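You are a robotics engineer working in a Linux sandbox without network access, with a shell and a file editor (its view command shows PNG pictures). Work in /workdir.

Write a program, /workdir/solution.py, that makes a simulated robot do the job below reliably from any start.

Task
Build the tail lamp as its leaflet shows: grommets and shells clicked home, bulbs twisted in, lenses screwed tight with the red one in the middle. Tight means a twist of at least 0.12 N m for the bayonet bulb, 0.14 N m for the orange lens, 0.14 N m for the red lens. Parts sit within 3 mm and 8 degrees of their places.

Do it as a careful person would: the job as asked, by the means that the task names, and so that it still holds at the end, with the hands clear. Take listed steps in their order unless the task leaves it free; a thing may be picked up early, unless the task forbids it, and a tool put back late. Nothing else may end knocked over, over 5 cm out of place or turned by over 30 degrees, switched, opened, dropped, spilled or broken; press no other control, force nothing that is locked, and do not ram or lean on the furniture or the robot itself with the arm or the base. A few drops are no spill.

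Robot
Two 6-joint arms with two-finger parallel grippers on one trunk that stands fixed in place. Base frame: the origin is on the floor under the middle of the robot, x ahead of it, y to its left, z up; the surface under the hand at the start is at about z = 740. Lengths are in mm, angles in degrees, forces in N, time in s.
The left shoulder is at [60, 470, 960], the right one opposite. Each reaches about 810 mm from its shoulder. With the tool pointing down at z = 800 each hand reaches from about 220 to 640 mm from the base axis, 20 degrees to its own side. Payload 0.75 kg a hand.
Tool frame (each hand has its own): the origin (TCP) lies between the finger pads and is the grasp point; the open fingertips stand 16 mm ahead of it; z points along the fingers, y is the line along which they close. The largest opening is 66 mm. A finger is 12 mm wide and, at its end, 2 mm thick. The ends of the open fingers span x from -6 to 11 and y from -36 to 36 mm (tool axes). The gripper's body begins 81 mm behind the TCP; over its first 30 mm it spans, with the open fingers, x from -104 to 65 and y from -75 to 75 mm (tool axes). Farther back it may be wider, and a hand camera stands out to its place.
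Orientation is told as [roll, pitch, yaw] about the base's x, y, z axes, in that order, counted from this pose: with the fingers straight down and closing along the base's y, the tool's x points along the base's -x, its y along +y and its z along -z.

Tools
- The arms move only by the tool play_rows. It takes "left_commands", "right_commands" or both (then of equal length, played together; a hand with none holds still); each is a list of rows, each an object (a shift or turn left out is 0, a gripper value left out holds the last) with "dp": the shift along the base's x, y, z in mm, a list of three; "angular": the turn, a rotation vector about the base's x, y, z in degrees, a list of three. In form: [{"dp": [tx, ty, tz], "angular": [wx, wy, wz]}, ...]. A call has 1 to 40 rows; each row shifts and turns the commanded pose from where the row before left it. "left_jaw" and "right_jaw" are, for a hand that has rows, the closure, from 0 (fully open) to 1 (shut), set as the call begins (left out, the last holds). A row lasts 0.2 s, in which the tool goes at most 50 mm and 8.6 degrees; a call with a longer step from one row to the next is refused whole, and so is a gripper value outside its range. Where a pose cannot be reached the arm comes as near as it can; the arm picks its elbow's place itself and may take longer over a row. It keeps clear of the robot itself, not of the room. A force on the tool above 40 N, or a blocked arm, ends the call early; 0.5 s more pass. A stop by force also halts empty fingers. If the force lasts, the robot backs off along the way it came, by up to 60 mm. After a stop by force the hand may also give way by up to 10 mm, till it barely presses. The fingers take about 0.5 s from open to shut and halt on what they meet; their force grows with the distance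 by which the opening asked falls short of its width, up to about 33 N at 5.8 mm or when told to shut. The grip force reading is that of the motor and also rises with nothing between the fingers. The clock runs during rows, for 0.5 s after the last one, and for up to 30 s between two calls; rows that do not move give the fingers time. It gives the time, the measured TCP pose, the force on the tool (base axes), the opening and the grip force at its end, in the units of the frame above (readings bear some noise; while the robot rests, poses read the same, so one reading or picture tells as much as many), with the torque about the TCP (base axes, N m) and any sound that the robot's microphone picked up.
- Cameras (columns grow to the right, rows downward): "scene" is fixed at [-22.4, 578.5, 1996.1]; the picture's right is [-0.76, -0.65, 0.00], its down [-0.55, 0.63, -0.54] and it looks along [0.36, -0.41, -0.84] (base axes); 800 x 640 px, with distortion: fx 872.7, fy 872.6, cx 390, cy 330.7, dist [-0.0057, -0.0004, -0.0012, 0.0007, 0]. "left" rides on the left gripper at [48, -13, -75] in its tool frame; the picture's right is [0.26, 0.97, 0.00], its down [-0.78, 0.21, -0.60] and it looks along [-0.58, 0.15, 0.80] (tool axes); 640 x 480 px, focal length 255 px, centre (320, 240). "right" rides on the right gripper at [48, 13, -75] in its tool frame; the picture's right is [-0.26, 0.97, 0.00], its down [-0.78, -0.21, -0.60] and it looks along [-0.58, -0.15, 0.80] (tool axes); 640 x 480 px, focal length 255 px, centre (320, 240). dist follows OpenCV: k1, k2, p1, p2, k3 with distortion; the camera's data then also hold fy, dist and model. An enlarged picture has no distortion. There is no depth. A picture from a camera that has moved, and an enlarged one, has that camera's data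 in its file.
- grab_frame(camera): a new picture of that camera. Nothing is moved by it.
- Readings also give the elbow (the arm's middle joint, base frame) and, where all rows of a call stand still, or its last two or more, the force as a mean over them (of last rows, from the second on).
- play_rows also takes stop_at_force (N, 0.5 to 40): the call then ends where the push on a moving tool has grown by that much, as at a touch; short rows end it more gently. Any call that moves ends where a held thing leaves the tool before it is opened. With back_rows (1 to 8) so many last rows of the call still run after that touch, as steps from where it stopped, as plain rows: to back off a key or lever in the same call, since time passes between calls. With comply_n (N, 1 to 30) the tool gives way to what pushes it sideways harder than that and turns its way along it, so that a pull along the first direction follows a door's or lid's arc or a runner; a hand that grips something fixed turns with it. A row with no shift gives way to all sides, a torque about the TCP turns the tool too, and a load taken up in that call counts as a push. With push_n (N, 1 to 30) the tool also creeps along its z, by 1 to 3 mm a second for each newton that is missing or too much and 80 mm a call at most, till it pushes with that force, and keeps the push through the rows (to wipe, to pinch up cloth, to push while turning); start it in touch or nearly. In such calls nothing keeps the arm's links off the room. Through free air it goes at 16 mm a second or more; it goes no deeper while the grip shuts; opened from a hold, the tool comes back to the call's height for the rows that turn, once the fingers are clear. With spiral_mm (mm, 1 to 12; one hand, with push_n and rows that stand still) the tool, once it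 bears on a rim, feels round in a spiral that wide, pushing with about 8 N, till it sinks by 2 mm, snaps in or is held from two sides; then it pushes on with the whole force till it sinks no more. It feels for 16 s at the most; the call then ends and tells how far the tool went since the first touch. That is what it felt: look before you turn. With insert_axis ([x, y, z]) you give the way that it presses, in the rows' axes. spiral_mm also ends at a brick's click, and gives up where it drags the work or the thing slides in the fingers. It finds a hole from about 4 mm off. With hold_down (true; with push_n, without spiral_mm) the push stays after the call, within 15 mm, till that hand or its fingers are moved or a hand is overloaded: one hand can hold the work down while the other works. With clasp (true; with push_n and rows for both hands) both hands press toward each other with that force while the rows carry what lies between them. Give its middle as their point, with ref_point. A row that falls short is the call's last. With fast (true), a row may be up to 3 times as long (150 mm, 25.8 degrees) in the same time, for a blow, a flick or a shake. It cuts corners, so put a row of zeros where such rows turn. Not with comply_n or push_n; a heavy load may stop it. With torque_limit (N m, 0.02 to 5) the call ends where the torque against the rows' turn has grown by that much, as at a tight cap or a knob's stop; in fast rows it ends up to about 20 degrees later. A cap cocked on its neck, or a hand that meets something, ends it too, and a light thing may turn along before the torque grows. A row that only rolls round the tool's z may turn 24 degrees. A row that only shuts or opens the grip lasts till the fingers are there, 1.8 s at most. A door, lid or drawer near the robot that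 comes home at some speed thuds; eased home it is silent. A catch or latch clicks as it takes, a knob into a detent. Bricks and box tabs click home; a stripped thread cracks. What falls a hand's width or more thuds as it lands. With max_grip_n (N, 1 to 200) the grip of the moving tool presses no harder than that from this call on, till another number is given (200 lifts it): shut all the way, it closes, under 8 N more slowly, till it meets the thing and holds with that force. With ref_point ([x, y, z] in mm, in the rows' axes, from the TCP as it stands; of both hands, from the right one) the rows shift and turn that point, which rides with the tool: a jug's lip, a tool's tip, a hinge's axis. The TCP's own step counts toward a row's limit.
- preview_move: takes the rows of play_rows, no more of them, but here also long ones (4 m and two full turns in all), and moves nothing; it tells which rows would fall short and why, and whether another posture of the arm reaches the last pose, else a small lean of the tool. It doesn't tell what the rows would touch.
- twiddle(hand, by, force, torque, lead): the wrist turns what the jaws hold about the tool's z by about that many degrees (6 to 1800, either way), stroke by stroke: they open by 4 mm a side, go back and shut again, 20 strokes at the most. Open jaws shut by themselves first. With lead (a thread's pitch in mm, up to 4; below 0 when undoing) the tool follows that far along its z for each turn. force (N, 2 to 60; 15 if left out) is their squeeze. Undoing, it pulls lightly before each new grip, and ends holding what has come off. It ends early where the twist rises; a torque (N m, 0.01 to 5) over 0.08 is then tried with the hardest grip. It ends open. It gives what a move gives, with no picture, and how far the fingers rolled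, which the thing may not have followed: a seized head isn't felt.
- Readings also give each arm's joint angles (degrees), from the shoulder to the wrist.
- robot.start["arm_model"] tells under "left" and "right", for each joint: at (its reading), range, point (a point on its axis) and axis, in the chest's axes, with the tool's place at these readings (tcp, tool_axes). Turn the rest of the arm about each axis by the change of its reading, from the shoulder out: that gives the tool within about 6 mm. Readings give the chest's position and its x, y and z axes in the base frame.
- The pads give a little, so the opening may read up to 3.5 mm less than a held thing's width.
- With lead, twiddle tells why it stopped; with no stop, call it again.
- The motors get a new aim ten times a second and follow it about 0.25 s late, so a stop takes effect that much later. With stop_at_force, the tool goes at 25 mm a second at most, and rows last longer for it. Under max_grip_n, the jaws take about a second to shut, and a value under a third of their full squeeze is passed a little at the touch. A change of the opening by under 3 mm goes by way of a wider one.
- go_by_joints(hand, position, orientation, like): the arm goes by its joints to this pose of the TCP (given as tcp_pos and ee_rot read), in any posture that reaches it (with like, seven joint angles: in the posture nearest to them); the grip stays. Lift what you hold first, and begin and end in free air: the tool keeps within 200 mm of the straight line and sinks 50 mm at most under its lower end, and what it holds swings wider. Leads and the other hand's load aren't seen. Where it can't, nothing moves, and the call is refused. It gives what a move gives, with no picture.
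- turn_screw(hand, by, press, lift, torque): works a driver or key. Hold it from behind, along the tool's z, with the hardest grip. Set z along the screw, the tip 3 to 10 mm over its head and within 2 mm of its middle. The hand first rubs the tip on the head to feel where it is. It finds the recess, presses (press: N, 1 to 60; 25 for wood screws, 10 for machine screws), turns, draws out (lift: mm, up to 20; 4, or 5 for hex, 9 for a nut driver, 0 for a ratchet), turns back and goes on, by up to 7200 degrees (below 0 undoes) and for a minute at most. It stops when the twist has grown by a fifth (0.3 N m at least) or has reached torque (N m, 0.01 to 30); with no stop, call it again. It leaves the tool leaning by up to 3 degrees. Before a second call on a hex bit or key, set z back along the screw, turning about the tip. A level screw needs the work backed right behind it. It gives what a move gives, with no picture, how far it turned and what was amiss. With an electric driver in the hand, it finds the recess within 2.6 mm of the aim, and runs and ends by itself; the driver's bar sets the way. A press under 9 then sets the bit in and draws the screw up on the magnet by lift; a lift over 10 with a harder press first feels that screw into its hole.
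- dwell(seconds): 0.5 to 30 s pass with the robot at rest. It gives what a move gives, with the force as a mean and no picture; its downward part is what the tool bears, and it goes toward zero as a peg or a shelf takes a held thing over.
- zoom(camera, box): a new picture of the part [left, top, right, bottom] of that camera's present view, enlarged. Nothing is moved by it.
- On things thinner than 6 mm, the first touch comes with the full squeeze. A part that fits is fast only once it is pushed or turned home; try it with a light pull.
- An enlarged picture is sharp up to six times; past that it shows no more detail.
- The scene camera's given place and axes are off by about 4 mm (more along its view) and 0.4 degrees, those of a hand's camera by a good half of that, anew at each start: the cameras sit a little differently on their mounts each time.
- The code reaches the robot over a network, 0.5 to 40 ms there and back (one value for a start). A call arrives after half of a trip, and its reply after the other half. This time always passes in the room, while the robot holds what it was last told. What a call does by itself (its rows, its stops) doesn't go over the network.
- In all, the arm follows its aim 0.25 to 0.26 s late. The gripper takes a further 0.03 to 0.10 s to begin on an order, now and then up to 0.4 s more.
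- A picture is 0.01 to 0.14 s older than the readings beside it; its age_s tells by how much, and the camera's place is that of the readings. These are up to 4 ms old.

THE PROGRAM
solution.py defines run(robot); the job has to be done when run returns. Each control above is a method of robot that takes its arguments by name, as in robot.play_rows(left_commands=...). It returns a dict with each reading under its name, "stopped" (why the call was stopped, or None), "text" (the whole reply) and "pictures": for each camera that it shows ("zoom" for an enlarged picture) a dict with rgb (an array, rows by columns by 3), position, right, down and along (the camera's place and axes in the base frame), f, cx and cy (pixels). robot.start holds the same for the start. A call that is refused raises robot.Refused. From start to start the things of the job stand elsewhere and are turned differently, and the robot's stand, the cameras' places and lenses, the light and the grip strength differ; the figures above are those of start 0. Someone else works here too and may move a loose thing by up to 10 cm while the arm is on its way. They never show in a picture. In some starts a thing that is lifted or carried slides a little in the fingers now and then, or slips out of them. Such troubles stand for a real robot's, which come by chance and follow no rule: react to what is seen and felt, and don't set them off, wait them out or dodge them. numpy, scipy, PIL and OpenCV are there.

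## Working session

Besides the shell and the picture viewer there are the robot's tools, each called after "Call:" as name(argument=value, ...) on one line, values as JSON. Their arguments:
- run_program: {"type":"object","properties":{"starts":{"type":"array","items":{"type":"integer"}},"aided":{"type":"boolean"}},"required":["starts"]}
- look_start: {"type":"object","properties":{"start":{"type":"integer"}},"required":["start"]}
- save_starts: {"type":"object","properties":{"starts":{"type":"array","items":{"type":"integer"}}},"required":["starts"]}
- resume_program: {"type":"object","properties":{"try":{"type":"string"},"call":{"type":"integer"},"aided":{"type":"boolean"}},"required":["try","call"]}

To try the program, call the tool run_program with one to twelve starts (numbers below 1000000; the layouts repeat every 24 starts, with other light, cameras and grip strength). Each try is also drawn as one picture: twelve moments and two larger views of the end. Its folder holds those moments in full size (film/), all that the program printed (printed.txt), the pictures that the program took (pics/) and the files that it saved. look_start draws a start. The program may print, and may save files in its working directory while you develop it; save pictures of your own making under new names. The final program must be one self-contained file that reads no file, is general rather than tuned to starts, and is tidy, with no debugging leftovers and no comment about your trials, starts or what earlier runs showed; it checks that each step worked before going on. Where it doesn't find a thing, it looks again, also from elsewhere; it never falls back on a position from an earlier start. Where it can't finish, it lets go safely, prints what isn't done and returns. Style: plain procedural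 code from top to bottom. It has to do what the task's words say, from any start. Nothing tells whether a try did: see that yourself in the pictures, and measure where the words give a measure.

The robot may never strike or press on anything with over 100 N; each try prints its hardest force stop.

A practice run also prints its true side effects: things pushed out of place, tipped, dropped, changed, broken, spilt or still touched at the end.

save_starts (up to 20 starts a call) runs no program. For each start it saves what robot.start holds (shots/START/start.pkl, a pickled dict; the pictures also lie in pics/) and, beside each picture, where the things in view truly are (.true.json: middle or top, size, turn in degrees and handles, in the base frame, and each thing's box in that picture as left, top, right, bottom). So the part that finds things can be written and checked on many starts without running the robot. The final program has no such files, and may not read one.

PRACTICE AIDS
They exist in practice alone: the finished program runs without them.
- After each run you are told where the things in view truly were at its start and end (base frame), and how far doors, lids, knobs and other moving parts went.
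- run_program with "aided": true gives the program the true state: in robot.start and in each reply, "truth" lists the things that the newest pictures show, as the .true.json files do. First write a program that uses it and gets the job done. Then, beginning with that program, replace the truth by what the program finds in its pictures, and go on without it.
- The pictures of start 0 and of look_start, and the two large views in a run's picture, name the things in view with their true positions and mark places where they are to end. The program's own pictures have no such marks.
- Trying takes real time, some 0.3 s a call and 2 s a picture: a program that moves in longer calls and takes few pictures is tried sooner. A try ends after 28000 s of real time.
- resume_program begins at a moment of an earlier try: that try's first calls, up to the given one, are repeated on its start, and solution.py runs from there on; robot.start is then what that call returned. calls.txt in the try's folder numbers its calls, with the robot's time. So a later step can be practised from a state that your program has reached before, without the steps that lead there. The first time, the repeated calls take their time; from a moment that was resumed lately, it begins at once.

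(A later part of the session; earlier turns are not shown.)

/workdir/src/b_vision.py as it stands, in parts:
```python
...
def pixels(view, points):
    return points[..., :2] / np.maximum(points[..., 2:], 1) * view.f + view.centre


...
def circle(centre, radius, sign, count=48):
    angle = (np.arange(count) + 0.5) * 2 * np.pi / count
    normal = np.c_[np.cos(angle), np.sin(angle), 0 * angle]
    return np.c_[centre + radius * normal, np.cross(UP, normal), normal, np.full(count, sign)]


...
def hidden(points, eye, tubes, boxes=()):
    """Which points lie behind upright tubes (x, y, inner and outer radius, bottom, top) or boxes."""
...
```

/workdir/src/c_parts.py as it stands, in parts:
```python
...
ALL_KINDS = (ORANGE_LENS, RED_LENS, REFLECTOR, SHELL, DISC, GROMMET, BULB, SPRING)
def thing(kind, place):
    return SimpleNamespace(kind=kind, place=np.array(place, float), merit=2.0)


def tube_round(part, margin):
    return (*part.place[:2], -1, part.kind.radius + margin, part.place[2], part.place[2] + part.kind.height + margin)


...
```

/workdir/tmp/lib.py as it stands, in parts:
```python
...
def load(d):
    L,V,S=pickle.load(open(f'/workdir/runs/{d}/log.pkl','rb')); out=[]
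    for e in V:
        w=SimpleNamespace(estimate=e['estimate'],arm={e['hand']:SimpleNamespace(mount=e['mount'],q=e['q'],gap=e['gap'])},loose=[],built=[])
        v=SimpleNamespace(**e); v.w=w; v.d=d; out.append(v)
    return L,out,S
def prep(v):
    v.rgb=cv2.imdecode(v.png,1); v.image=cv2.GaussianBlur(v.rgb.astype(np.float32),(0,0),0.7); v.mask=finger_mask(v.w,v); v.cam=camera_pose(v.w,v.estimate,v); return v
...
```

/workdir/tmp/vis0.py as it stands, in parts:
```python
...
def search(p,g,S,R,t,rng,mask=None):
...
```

View /workdir/tmp/sur.png

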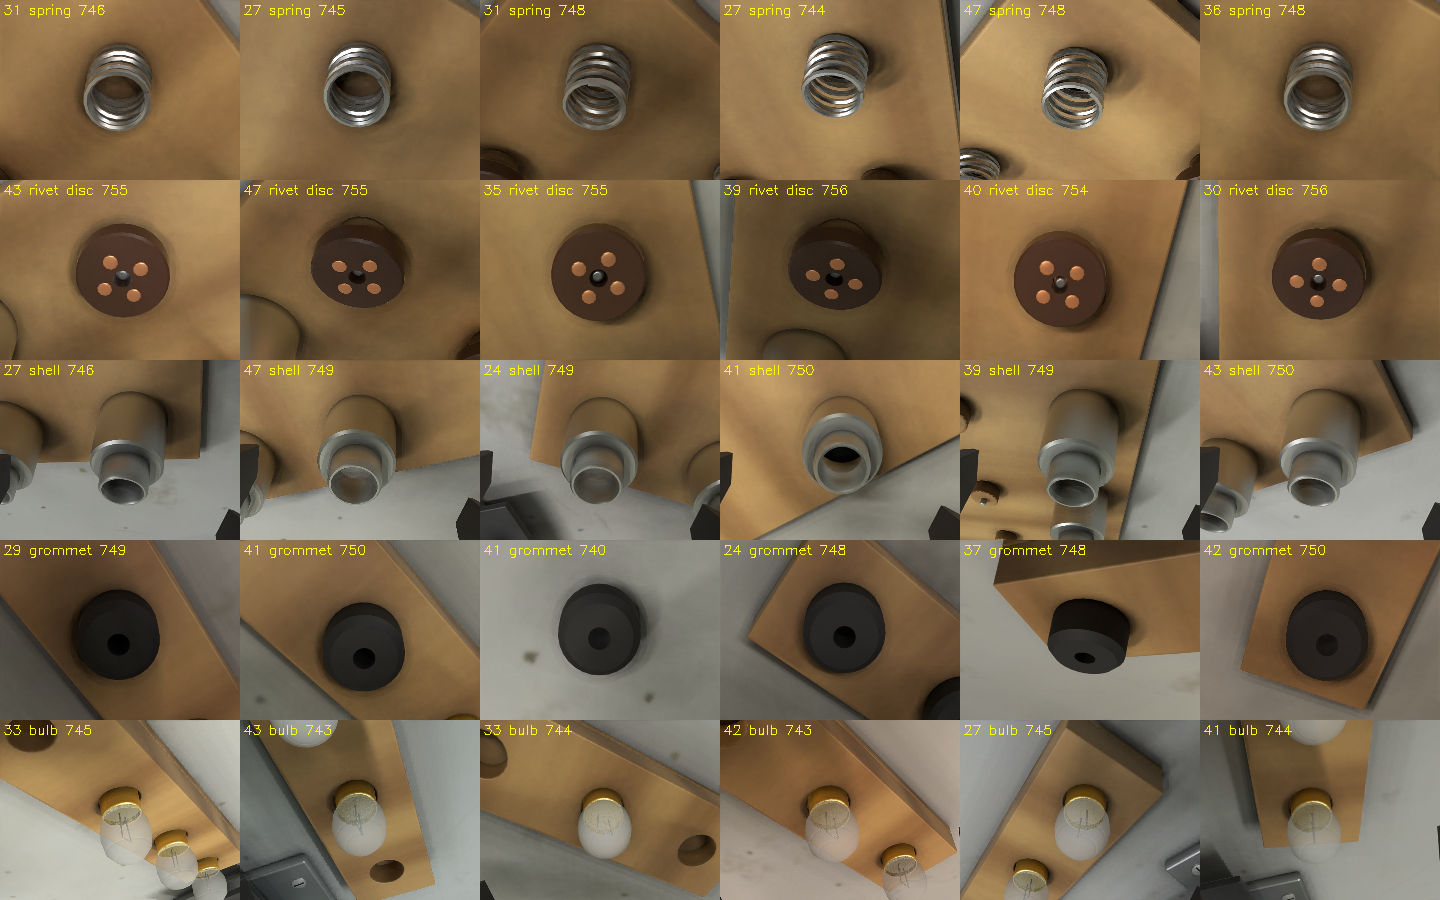

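```bash
cd /workdir/tmp && cat > sur2.py <<'E'
from lib import *
K={k.name:k for k in ALL_KINDS}
R={}
for v in pickle.load(open('loc.pkl','rb')):
    prep(v); k=K[v.kind]; cam=v.cam
    ring=circle(v.place,k.radius+3,0)[:,:3]
    ring=ring[~hidden(ring,cam[0],[tube_round(thing(k,v.place),1)])]
    at=pixels(v,(ring[None]-cam[0])@cam[1]).astype(np.float32)
    c=cv2.remap(v.image,at,None,cv2.INTER_LINEAR,borderMode=cv2.BORDER_REPLICATE)[0]+3
    r=np.log(c[:,0]/c[:,2])
    R.setdefault((v.kind,v.prior[2]<741 and v.d!='030_start25'),[]).append((np.percentile(r,70),np.median(r),len(r),v.d,v.n,v.place[2]))
    del v.rgb,v.image,v.mask
for k,x in R.items():
    a=np.array([e[:3] for e in x]); print(k,len(x),'p70',np.percentile(a[:,0],[0,5,50,95,100]),'med',np.percentile(a[:,1],[0,5,50,95,100]),a[:,2].min())
print([e[3:] for e in R[('rivet disc',False)] if e[5]<753.5])
E
python3 sur2.py; grep -A4 "locate rivet disc" ../runs/02[67]*/notes.txt ../runs/030*/notes.txt | grep -A4 " 75[12]\.[0-9]*\]" | cut -c1-200 | head -20
```

```text
('grommet', np.False_) 87 p70 [0.01 0.56 0.72 0.78 0.78] med [0.01 0.55 0.71 0.76 0.77] 28.0
('grommet', True) 21 p70 [-0.03 -0.03  0.05  0.11  0.13] med [-0.03 -0.03  0.05  0.11  0.13] 28.0
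('spring', np.False_) 65 p70 [0.48 0.57 0.66 0.75 0.76] med [0.47 0.55 0.64 0.72 0.74] 30.0
('rivet disc', np.False_) 60 p70 [0.6  0.63 0.72 0.81 0.83] med [0.58 0.61 0.69 0.78 0.79] 29.0
('shell', np.False_) 60 p70 [0.56 0.57 0.66 0.76 0.81] med [0.55 0.56 0.64 0.73 0.8 ] 25.0
('bulb', np.False_) 65 p70 [0.55 0.59 0.69 0.78 0.85] med [0.54 0.58 0.69 0.78 0.84] 30.0
[('027_start27', 248, np.float64(752.4)), ('027_start27', 272, np.float64(751.8))]
../runs/027_start27/notes.txt:[248 345s] locate rivet disc left tilt 11 11 [488.7 342.4 752.4] [ 0.9 -0.9 -3.6] merit 1.72 TRUE [493.0, 331.0, 759.0] tilt 0
../runs/027_start27/notes.txt-[254 352s] at part True [-0.5  0.2  0.2] 0.7
../runs/027_start27/notes.txt-[255 354s] shut 23.8 [-0.6  0.2  0.2] -0.4
../runs/027_start27/notes.txt-[258 360s] plate 0.94 [-0.1  0.1 -0.1] tilt 11 q [42.6 55.8 44.   9.9 68.5 -4.5]
../runs/027_start27/notes.txt-[259 360s] held rivet disc near [ 0.   0.2 -1.3  0.3 -1.3] -0.002 1.52 far [ 0.1  0.2 -1.5  0.1 -1.4] -0.001 1.54
--
../runs/027_start27/notes.txt:[272 375s] locate rivet disc left tilt 2 2 [516.6 396.1 751.8] [ 1.3  0.5 -4.2] merit 1.65 TRUE [522.0, 384.0, 759.0] tilt 0
../runs/027_start27/notes.txt-[277 381s] at part True [0.5 0.1 1.1] 0.5
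../runs/027_start27/notes.txt-[278 382s] shut 24.4 [ 0.  -1.4  1.3] 0.0
../runs/027_start27/notes.txt-[281 389s] plate 0.97 [-0.4  0.4 -0.5] tilt 2 q [36.4 49.3 55.8  9.4 72.3 -4.8]
../runs/027_start27/notes.txt-[282 389s] held rivet disc near [ 0.9  0.3  1.8 -0.3 -0.5] 0.006 1.51 far [ 0.4  0.2  2.7  0.4 -0.5] 0.000 1.53
```

```bash
cd /workdir && sed -n 1,60p runs/030_start37/notes.txt | cut -c1-220 | tail -42; cat > tmp/qs.py <<'E'
import pickle,glob,numpy as np,sys
np.set_printoptions(precision=1,suppress=True,linewidth=200)
L,V,S=pickle.load(open('/workdir/runs/030_start37/log.pkl','rb'))
for n,name,kw,r in L:
    if int(sys.argv[1])<=n<=int(sys.argv[2]) and name=='play_rows': print(n,kw,r['left_tcp_pos'],r['left_joint angles'],r['left_contact_force'],r['left_elbow'],r.get('stopped'))
E
python3 tmp/qs.py 55 85 | cut -c1-260
```

```text
[56 112s] plate 0.95 tilt 2 q [39.7 52.2 54.3 -0.9 71.4  2.7]
[57 112s] held grommet near [ 0.7 -0.4  0.1 -0.   0. ] 0.001 1.44 far [-0.1 -0.2  1.6 -0.   0. ] -0.014 1.43
[64 118s]   sink [ 0.2 -0.3  2.9] 1.6 20.7
[65 119s]   sink [0.3 0.1 2. ] 1.7 20.7
[66 120s]   sink [0.9 1.1 1.2] 2.5 20.7
[67 121s]   sink [0.7 0.9 0.3] 1.7 20.7
[70 124s] seated? grommet [ 0.  -0.6 -0. ] merit 1.63 
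[70 124s] ==== STEP 1 click_home grommet -136.0
[78 131s]   sink [ 0.1 -0.9  3. ] 1.2 0.0
[79 132s]   sink [1.7 1.2 2.8] 0.6 0.0
[80 133s]   sink [1.  0.7 1.6] 2.4 0.0
[81 134s]   sink [-0.  -0.3  1.6] 4.3 0.0
[82 135s] HEARD snap
[82 135s]   push [  -0.1 -136.5   12.1] 6.3
[83 137s] ==== STEP 2 put_in grommet 136.0
[86 149s] locate grommet left tilt 47 44 [ 276.2 -229.4  748.1] [ 5.  -1.6 -1.9] merit 1.72 
[102 165s] at part True [0.6 0.  4.1] 2.7
[103 167s] shut 20.5 [ 2.9 -7.6 30.8] -2.5
[106 174s] plate 1.00 tilt 47 q [ 47.5  30.2  97.1 -63.5  39.7  94.6]
[107 174s] held grommet near [ 0.1 -0.   0.1 -0.   0. ] 0.009 0.00 far [ -0.7  -0.  -10.7  16.   -0. ] -0.021 0.15
[119 189s]   sink [-0.9 -0.1  5.9] 1.5 20.5
[120 190s]   sink [-1.1  0.9  2.9] 1.4 20.5
[121 190s]   sink [-0.8  0.1  1.3] 0.7 20.5
[122 191s]   sink [ 0.7 -1.2  1.1] 1.8 20.5
[123 192s]   sink [-1.1  1.2 -1.8] 1.3 20.5
[126 195s] seated? grommet [-2.   3.9 -0. ] merit 0.19 
[126 195s] TROUBLE the grommet is not in its place
[132 203s] LOST ['grommet'] [511.2 152.4 847.9] []
[135 207s] LOST ['grommet'] [511.2 152.4 847.9] []
[177 299s] over left 0 plate 0.85
[178 299s] seated? grommet [-5.3  5.9 -0.3] merit 0.25 
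[259 469s] TROUBLE no grommet was found
[265 475s] LOST ['grommet'] [ 622.  -487.5  929.2] []
[268 479s] LOST ['grommet'] [ 622.  -487.5  929.2] []
[311 568s] over left 0 plate 0.85
[312 568s] seated? grommet [-5.4  6.4 -0. ] merit 0.24 
[393 740s] TROUBLE no grommet was found
[399 746s] LOST ['grommet'] [ 622.1 -485.8  931. ] []
[402 749s] LOST ['grommet'] [ 622.1 -485.8  931. ] []
[445 835s] over left 0 plate 0.85
[446 835s] seated? grommet [-4.9  6.4 -0.1] merit 0.25 
[527 1000s] TROUBLE no grommet was found
55 {'right_commands': 16} [305.4, 421.8, 942.8] [12.3, -16.5, 0.0, 130.5, -1.6, 64.9, 1.1] [0.2, -1.1, -0.3] [31.8, 478.2, 1264.4] None
58 {'right_commands': 6} [305.4, 421.8, 942.8] [12.3, -16.5, 0.0, 130.5, -1.6, 64.9, 1.1] [0.5, -0.4, -0.9] [31.8, 478.2, 1264.4] None
59 {'right_commands': 2} [305.3, 421.6, 943.0] [12.3, -16.5, 0.0, 130.5, -1.6, 64.9, 1.1] [0.8, 0.5, 0.3] [31.8, 478.2, 1264.4] None
60 {'right_commands': 1} [305.3, 421.6, 943.0] [12.3, -16.5, 0.0, 130.5, -1.6, 64.9, 1.1] [0.7, -0.7, 0.0] [31.8, 478.2, 1264.4] None
61 {'right_commands': 1} [305.3, 421.6, 943.0] [12.3, -16.5, 0.0, 130.5, -1.6, 64.9, 1.1] [1.1, 0.5, -0.4] [31.8, 478.2, 1264.4] None
62 {'right_commands': 1} [305.3, 421.6, 943.0] [12.3, -16.5, 0.0, 130.5, -1.6, 64.9, 1.1] [0.1, -1.3, -0.7] [31.8, 478.2, 1264.4] None
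63 {'right_commands': 1} [305.3, 421.6, 943.0] [12.3, -16.5, 0.0, 130.5, -1.6, 64.9, 1.1] [-0.7, 0.9, 1.2] [31.8, 478.2, 1264.4] None
64 {'right_commands': 1} [305.3, 421.6, 943.0] [12.3, -16.5, 0.0, 130.5, -1.6, 64.9, 1.1] [-0.8, 0.6, -0.2] [31.8, 478.2, 1264.4] None
65 {'right_commands': 2} [305.3, 421.6, 943.0] [12.3, -16.5, 0.0, 130.5, -1.6, 64.9, 1.1] [0.2, -0.2, -0.3] [31.8, 478.2, 1264.4] None
66 {'right_commands': 2} [305.3, 421.5, 943.0] [12.3, -16.6, 0.0, 130.5, -1.6, 64.9, 1.1] [-0.2, 0.2, 1.0] [31.8, 478.2, 1264.4] None
67 {'right_commands': 1} [305.3, 421.6, 943.0] [12.3, -16.6, 0.0, 130.5, -1.6, 64.9, 1.1] [0.2, 0.3, 0.3] [31.8, 478.2, 1264.4] None
68 {'right_commands': 3, 'right_jaw': 0.48484848484848486} [305.3, 421.6, 943.0] [12.3, -16.6, 0.0, 130.5, -1.6, 64.9, 1.1] [0.3, 0.6, -1.2] [31.8, 478.2, 1264.4] None
69 {'right_commands': 7} [305.3, 421.6, 943.1] [12.3, -16.6, 0.0, 130.5, -1.6, 64.9, 1.1] [0.5, 0.1, -0.3] [31.8, 478.2, 1264.4] None
71 {'right_commands': 5, 'right_jaw': 1.0} [305.3, 421.6, 943.1] [12.3, -16.6, 0.0, 130.5, -1.6, 64.9, 1.1] [1.2, 0.6, -0.5] [31.8, 478.2, 1264.4] None
72 {'right_commands': 2} [305.3, 421.6, 943.1] [12.3, -16.6, 0.0, 130.5, -1.6, 64.9, 1.1] [0.4, -0.3, -0.2] [31.8, 478.2, 1264.4] None
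73 {'right_commands': 1} [305.3, 421.6, 943.1] [12.3, -16.6, 0.0, 130.5, -1.6, 64.9, 1.1] [0.5, -0.5, -0.7] [31.8, 478.2, 1264.4] None
74 {'right_commands': 1} [305.3, 421.6, 943.1] [12.3, -16.6, 0.0, 130.5, -1.6, 64.9, 1.1] [0.5, -1.2, 0.2] [31.8, 478.2, 1264.4] None
75 {'right_commands': 1} [305.3, 421.6, 943.1] [12.3, -16.6, 0.0, 130.5, -1.6, 64.9, 1.1] [-0.1, -0.2, 0.4] [31.8, 478.2, 1264.4] None
76 {'right_commands': 1} [305.3, 421.6, 943.1] [12.3, -16.6, 0.0, 130.5, -1.6, 64.9, 1.1] [0.7, -0.3, -0.7] [31.8, 478.2, 1264.4] None
77 {'right_commands': 1} [305.3, 421.5, 943.1] [12.3, -16.6, 0.0, 130.5, -1.6, 64.9, 1.1] [1.1, -0.2, -0.2] [31.8, 478.2, 1264.4] None
78 {'right_commands': 1} [305.3, 421.5, 943.1] [12.3, -16.6, 0.0, 130.5, -1.6, 64.9, 1.1] [0.5, 0.1, -0.1] [31.8, 478.2, 1264.4] None
79 {'right_commands': 2} [305.3, 421.5, 943.2] [12.3, -16.6, 0.0, 130.5, -1.6, 64.9, 1.1] [0.9, -0.2, 0.8] [31.8, 478.2, 1264.4] None
80 {'right_commands': 1} [305.3, 421.5, 943.2] [12.3, -16.6, 0.0, 130.5, -1.6, 64.9, 1.1] [0.1, 0.7, -0.4] [31.8, 478.2, 1264.4] None
81 {'right_commands': 1} [305.3, 421.5, 943.2] [12.3, -16.6, 0.0, 130.5, -1.6, 64.9, 1.1] [-1.0, -0.4, -0.6] [31.8, 478.2, 1264.4] None
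82 {'right_commands': 3} [305.3, 421.5, 943.2] [12.3, -16.6, 0.0, 130.5, -1.6, 64.9, 1.1] [0.3, 0.7, 0.3] [31.8, 478.2, 1264.4] None
83 {'right_commands': 6} [305.3, 421.5, 943.2] [12.3, -16.6, 0.0, 130.5, -1.6, 64.9, 1.1] [0.1, -0.3, -0.7] [31.8, 478.2, 1264.4] None
84 {'right_commands': 22} [305.3, 421.5, 943.2] [12.3, -16.6, 0.0, 130.5, -1.6, 64.9, 1.1] [0.3, 0.3, -0.7] [31.8, 478.2, 1264.4] None
85 {'left_commands': 31, 'left_jaw': 0.0} [250.7, -181.0, 819.2] [73.8, 51.6, 0.0, 65.6, -1.2, 18.5, 0.2] [-0.1, -0.9, 2.1] [137.1, 211.0, 1101.6] None
```

```bash
cd /workdir && python3 tmp/qs.py 86 105 | cut -c1-220; python3 - <<'E'
import pickle,glob,numpy as np
np.set_printoptions(precision=1,suppress=True,linewidth=200)
import sys
for h in ('left','right'):
    Q=[]
    for f in sorted(glob.glob('/workdir/runs/02[67]*/log.pkl')+glob.glob('/workdir/runs/030*/log.pkl')):
        if 'start37' in f: continue
        L=pickle.load(open(f,'rb'))[0]
        Q+=[r[h+'_joint angles']+r[h+'_elbow']+r[h+'_tcp_pos'] for n,name,kw,r in L if h+'_commands' in kw]
    Q=np.array(Q); print(h,Q.min(0),Q.max(0)); 
    low=Q[Q[:,-1]<800]; print(' low', np.percentile(low[:,0],[50,90,99,100]),np.percentile(low[:,1],[50,90,99,100]))
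    top=low[np.argsort(-low[:,0])[:200:40]]; print(top)
E
```

```text
88 {'left_commands': 12, 'left_jaw': 0.48484848484848486} [270.7, -224.8, 777.3] [73.2, 67.4, 0.0, 43.3, -0.6, 22.4, -0.2] [-2.5, 7.9, 2.0] [146.7, 185.8, 1018.1] None
89 {'left_commands': 2} [270.8, -227.6, 779.1] [73.2, 67.5, 0.0, 43.4, -0.1, 21.0, 0.0] [0.8, -1.7, 0.4] [146.7, 185.8, 1018.1] None
90 {'left_commands': 2} [269.8, -226.8, 776.4] [73.2, 67.6, 0.0, 43.7, 0.8, 20.9, -0.5] [0.0, 3.3, 0.9] [146.9, 183.5, 1020.1] None
91 {'left_commands': 2} [270.4, -225.7, 773.5] [73.2, 67.8, 0.0, 43.6, 0.1, 21.2, 0.2] [-1.0, 3.9, 1.9] [145.7, 183.6, 1016.6] None
92 {'left_commands': 2} [270.4, -225.7, 773.4] [73.2, 67.8, 0.0, 43.6, 0.1, 21.2, 0.2] [-1.5, 3.7, 1.4] [145.7, 183.6, 1016.6] None
93 {'left_commands': 2} [270.4, -225.7, 773.2] [73.2, 67.8, 0.0, 43.6, 0.1, 21.2, 0.2] [-1.5, 3.4, 1.7] [145.7, 183.6, 1016.6] None
94 {'left_commands': 2} [270.4, -225.6, 773.1] [73.2, 67.8, 0.0, 43.6, 0.1, 21.2, 0.2] [-0.9, 4.6, 2.4] [145.7, 183.6, 1016.6] None
95 {'left_commands': 2} [270.4, -225.7, 773.1] [73.2, 67.8, 0.0, 43.6, 0.1, 21.2, 0.2] [-0.6, 2.9, 2.5] [145.7, 183.6, 1016.6] None
96 {'left_commands': 2} [270.5, -225.7, 773.1] [73.2, 67.9, 0.0, 43.6, 0.1, 21.2, 0.2] [-1.0, 4.1, 2.2] [145.7, 183.6, 1016.6] None
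97 {'left_commands': 2} [270.5, -225.7, 773.1] [73.2, 67.9, 0.0, 43.6, 0.1, 21.2, 0.2] [-1.4, 3.2, 2.5] [145.7, 183.6, 1016.6] None
98 {'left_commands': 2} [270.5, -225.8, 773.1] [73.2, 67.9, 0.0, 43.5, 0.1, 21.2, 0.2] [-1.8, 3.0, 1.6] [145.7, 183.6, 1016.6] None
99 {'left_commands': 2} [270.5, -225.8, 773.1] [73.2, 67.9, 0.0, 43.5, 0.0, 21.2, 0.2] [-0.8, 3.3, 2.5] [145.7, 183.6, 1016.6] None
100 {'left_commands': 2} [270.5, -225.8, 773.1] [73.2, 67.9, 0.0, 43.5, 0.0, 21.2, 0.2] [-0.4, 2.9, 2.9] [145.7, 183.6, 1016.6] None
101 {'left_commands': 2} [270.5, -225.9, 773.1] [73.2, 67.9, 0.0, 43.5, 0.0, 21.2, 0.2] [-1.0, 2.8, 2.7] [145.7, 183.6, 1016.6] None
102 {'left_commands': 2} [270.5, -225.9, 773.1] [73.2, 67.9, 0.0, 43.5, 0.0, 21.2, 0.2] [0.1, 2.6, 2.7] [145.7, 183.6, 1016.6] None
103 {'left_commands': 6, 'left_jaw': 1.0, 'max_grip_n': 25} [272.7, -233.2, 799.7] [73.2, 66.4, 0.0, 42.1, -0.1, 22.3, 0.3] [1.3, -5.2, -2.5] [145.0, 182.2, 1024.7] None
104 {'left_commands': 8} [276.8, -234.4, 848.2] [73.3, 64.8, 0.0, 34.3, -2.7, 34.8, -2.4] [0.1, 0.3, -2.8] [144.1, 186.4, 1034.7] None
105 {'left_commands': 23} [501.2, 157.2, 868.7] [47.5, 30.2, 0.0, 97.1, -63.4, 39.6, 94.5] [0.4, -1.0, 1.5] [195.2, 323.5, 1187.2] None
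left [ -15.4  -28.     0.    24.   -72.5   24.3 -135.   -28.1  193.4 1025.4  246.4 -163.3  759.1] [  71.    66.1    0.   139.4   73.1   94.8  131.5  331.2  503.8 1269.1  660.4  497.7  951.2]
 low [35.4 53.9 61.4 70.5] [43.6 60.7 63.7 65.9]
[[  70.5   61.6    0.    44.6    1.1   46.9   -0.1  156.7  195.7 1047.8  281.3 -163.3  788.3]
 [  61.    64.3    0.    41.9    2.    43.2   -2.8  201.3  211.2 1036.8  389.2 -132.   780.9]
 [  57.8   60.6    0.    45.1    0.1   59.4    1.   214.6  224.4 1055.9  396.1  -64.   781.7]
 [  55.6   50.5    0.    67.6   -1.5   60.1    2.9  211.   250.4 1106.9  369.1   26.6  764.7]
 [  55.1   50.4    0.    67.7    1.1   56.9    0.2  213.6  250.5 1103.   372.7   16.5  764.9]]
right [ -12.2  -28.3    0.    21.2 -117.6   13.2 -157.   -28.6 -503.1 1017.3  247.9 -510.1  753.6] [  64.4   68.5    0.   146.6  119.7   97.1  150.1  346.6 -213.9 1268.6  751.   117.   949.1]
 low [32.  58.1 59.6 64. ] [45.6 62.3 66.7 68.5]
[[  64.    44.5    0.    77.1  -29.3   40.1   49.8  171.6 -243.1 1130.8  370.6   23.6  799.6]
 [  59.3   61.     0.    46.1   -1.6   65.8    1.3  207.3 -217.5 1051.8  372.3   45.9  767.2]
 [  58.9   63.6    0.    41.    -3.3   74.4   -5.6  212.1 -213.9 1040.3  374.2   28.4  765.1]
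 [  58.4   52.6    0.    57.6   -2.    61.1   -4.5  201.  -235.9 1095.   372.1   26.4  793.9]
 [  58.2   61.3    0.    41.5   -0.6   75.9    3.7  214.3 -223.5 1053.6  372.4   29.1  785.7]]
```

```bash
cd /workdir && grep -H " held " runs/027*/notes.txt runs/030*/notes.txt | python3 -c "
import sys,re,collections,numpy as np
D=collections.defaultdict(list)
for l in sys.stdin:
    m=re.search(r'held (.*?) near \[(.*?)\] (\S+) (\S+) far \[(.*?)\] (\S+) (\S+)',l)
    b=max(float(m[4]),float(m[7])); D[m[1]].append(b)
    if b<0.92: print(l[5:190].strip())
for k,v in D.items(): print(k,len(v),np.percentile(v,[0,1,5,50,100]).round(2))
"; grep -n -B3 -A14 "seated? grommet" runs/030_start46/notes.txt | cut -c1-200 | sed -n 18,62p
```

```text
030_start29/notes.txt:[531 668s] held bulb near [ 0.1 -0.1  0.1 -1.3  0.5] 0.003 0.90 far [ 0.9  0.1 -2.1 -8.6 -0.1] 0.012 0.83
030_start36/notes.txt:[514 670s] held bulb near [ 1.1 -0.2  0.1 -1.3 -0.2] 0.015 0.82 far [-2.5 -0.1  4.6  2.1  4.8] 0.006 0.83
030_start37/notes.txt:[107 174s] held grommet near [ 0.1 -0.   0.1 -0.   0. ] 0.009 0.00 far [ -0.7  -0.  -10.7  16.   -0. ] -0.021 0.15
grommet 68 [0.15 0.8  1.18 1.48 1.68]
spring 62 [1.14 1.15 1.18 1.3  1.47]
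rivet disc 120 [1.39 1.4  1.43 1.54 1.7 ]
shell 121 [1.47 1.49 1.51 1.56 1.66]
reflector 120 [0.97 0.99 1.01 1.16 1.37]
bulb 151 [0.83 0.92 1.02 1.35 1.49]
orange lens 91 [1.   1.09 1.48 1.65 1.79]
red lens 47 [1.52 1.52 1.54 1.73 1.8 ]
36-[93 160s] at part True [0.1 0.8 0.3] 1.2
--
41-[108 177s]   sink [-0.4 -0.1  1.9] 2.4 21.2
42-[109 178s]   sink [-0.2 -0.3  1.8] 4.5 21.2
43-[110 178s]   sink [-0.  -0.5  1.6] 6.2 21.2
44:[113 181s] seated? grommet [ 1.3 -6.  -1.2] merit 0.88 
45-[113 181s] TROUBLE the grommet is not in its place
46-[119 188s] LOST ['grommet'] [499.5 154.5 799.5] []
47-[122 192s] LOST ['grommet'] [499.5 154.5 799.5] []
48-[164 284s] over left 0 plate 0.84
49:[165 284s] seated? grommet [ 1.1 -5.7 -0.3] merit 0.95 
50-[246 454s] TROUBLE no grommet was found
51-[252 460s] LOST ['grommet'] [ 621.3 -489.4  929.3] []
52-[255 463s] LOST ['grommet'] [ 621.3 -489.4  929.3] []
53-[298 553s] over left 0 plate 0.84
54:[299 553s] seated? grommet [ 1.1 -5.8 -0.3] merit 0.93 
55-[380 725s] TROUBLE no grommet was found
56-[386 731s] LOST ['grommet'] [ 622.2 -486.4  929.6] []
57-[389 735s] LOST ['grommet'] [ 622.2 -486.4  929.6] []
58-[432 822s] over left 0 plate 0.82
59:[433 822s] seated? grommet [ 1.2 -5.7 -0.4] merit 1.04 
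60-[514 987s] TROUBLE no grommet was found
```

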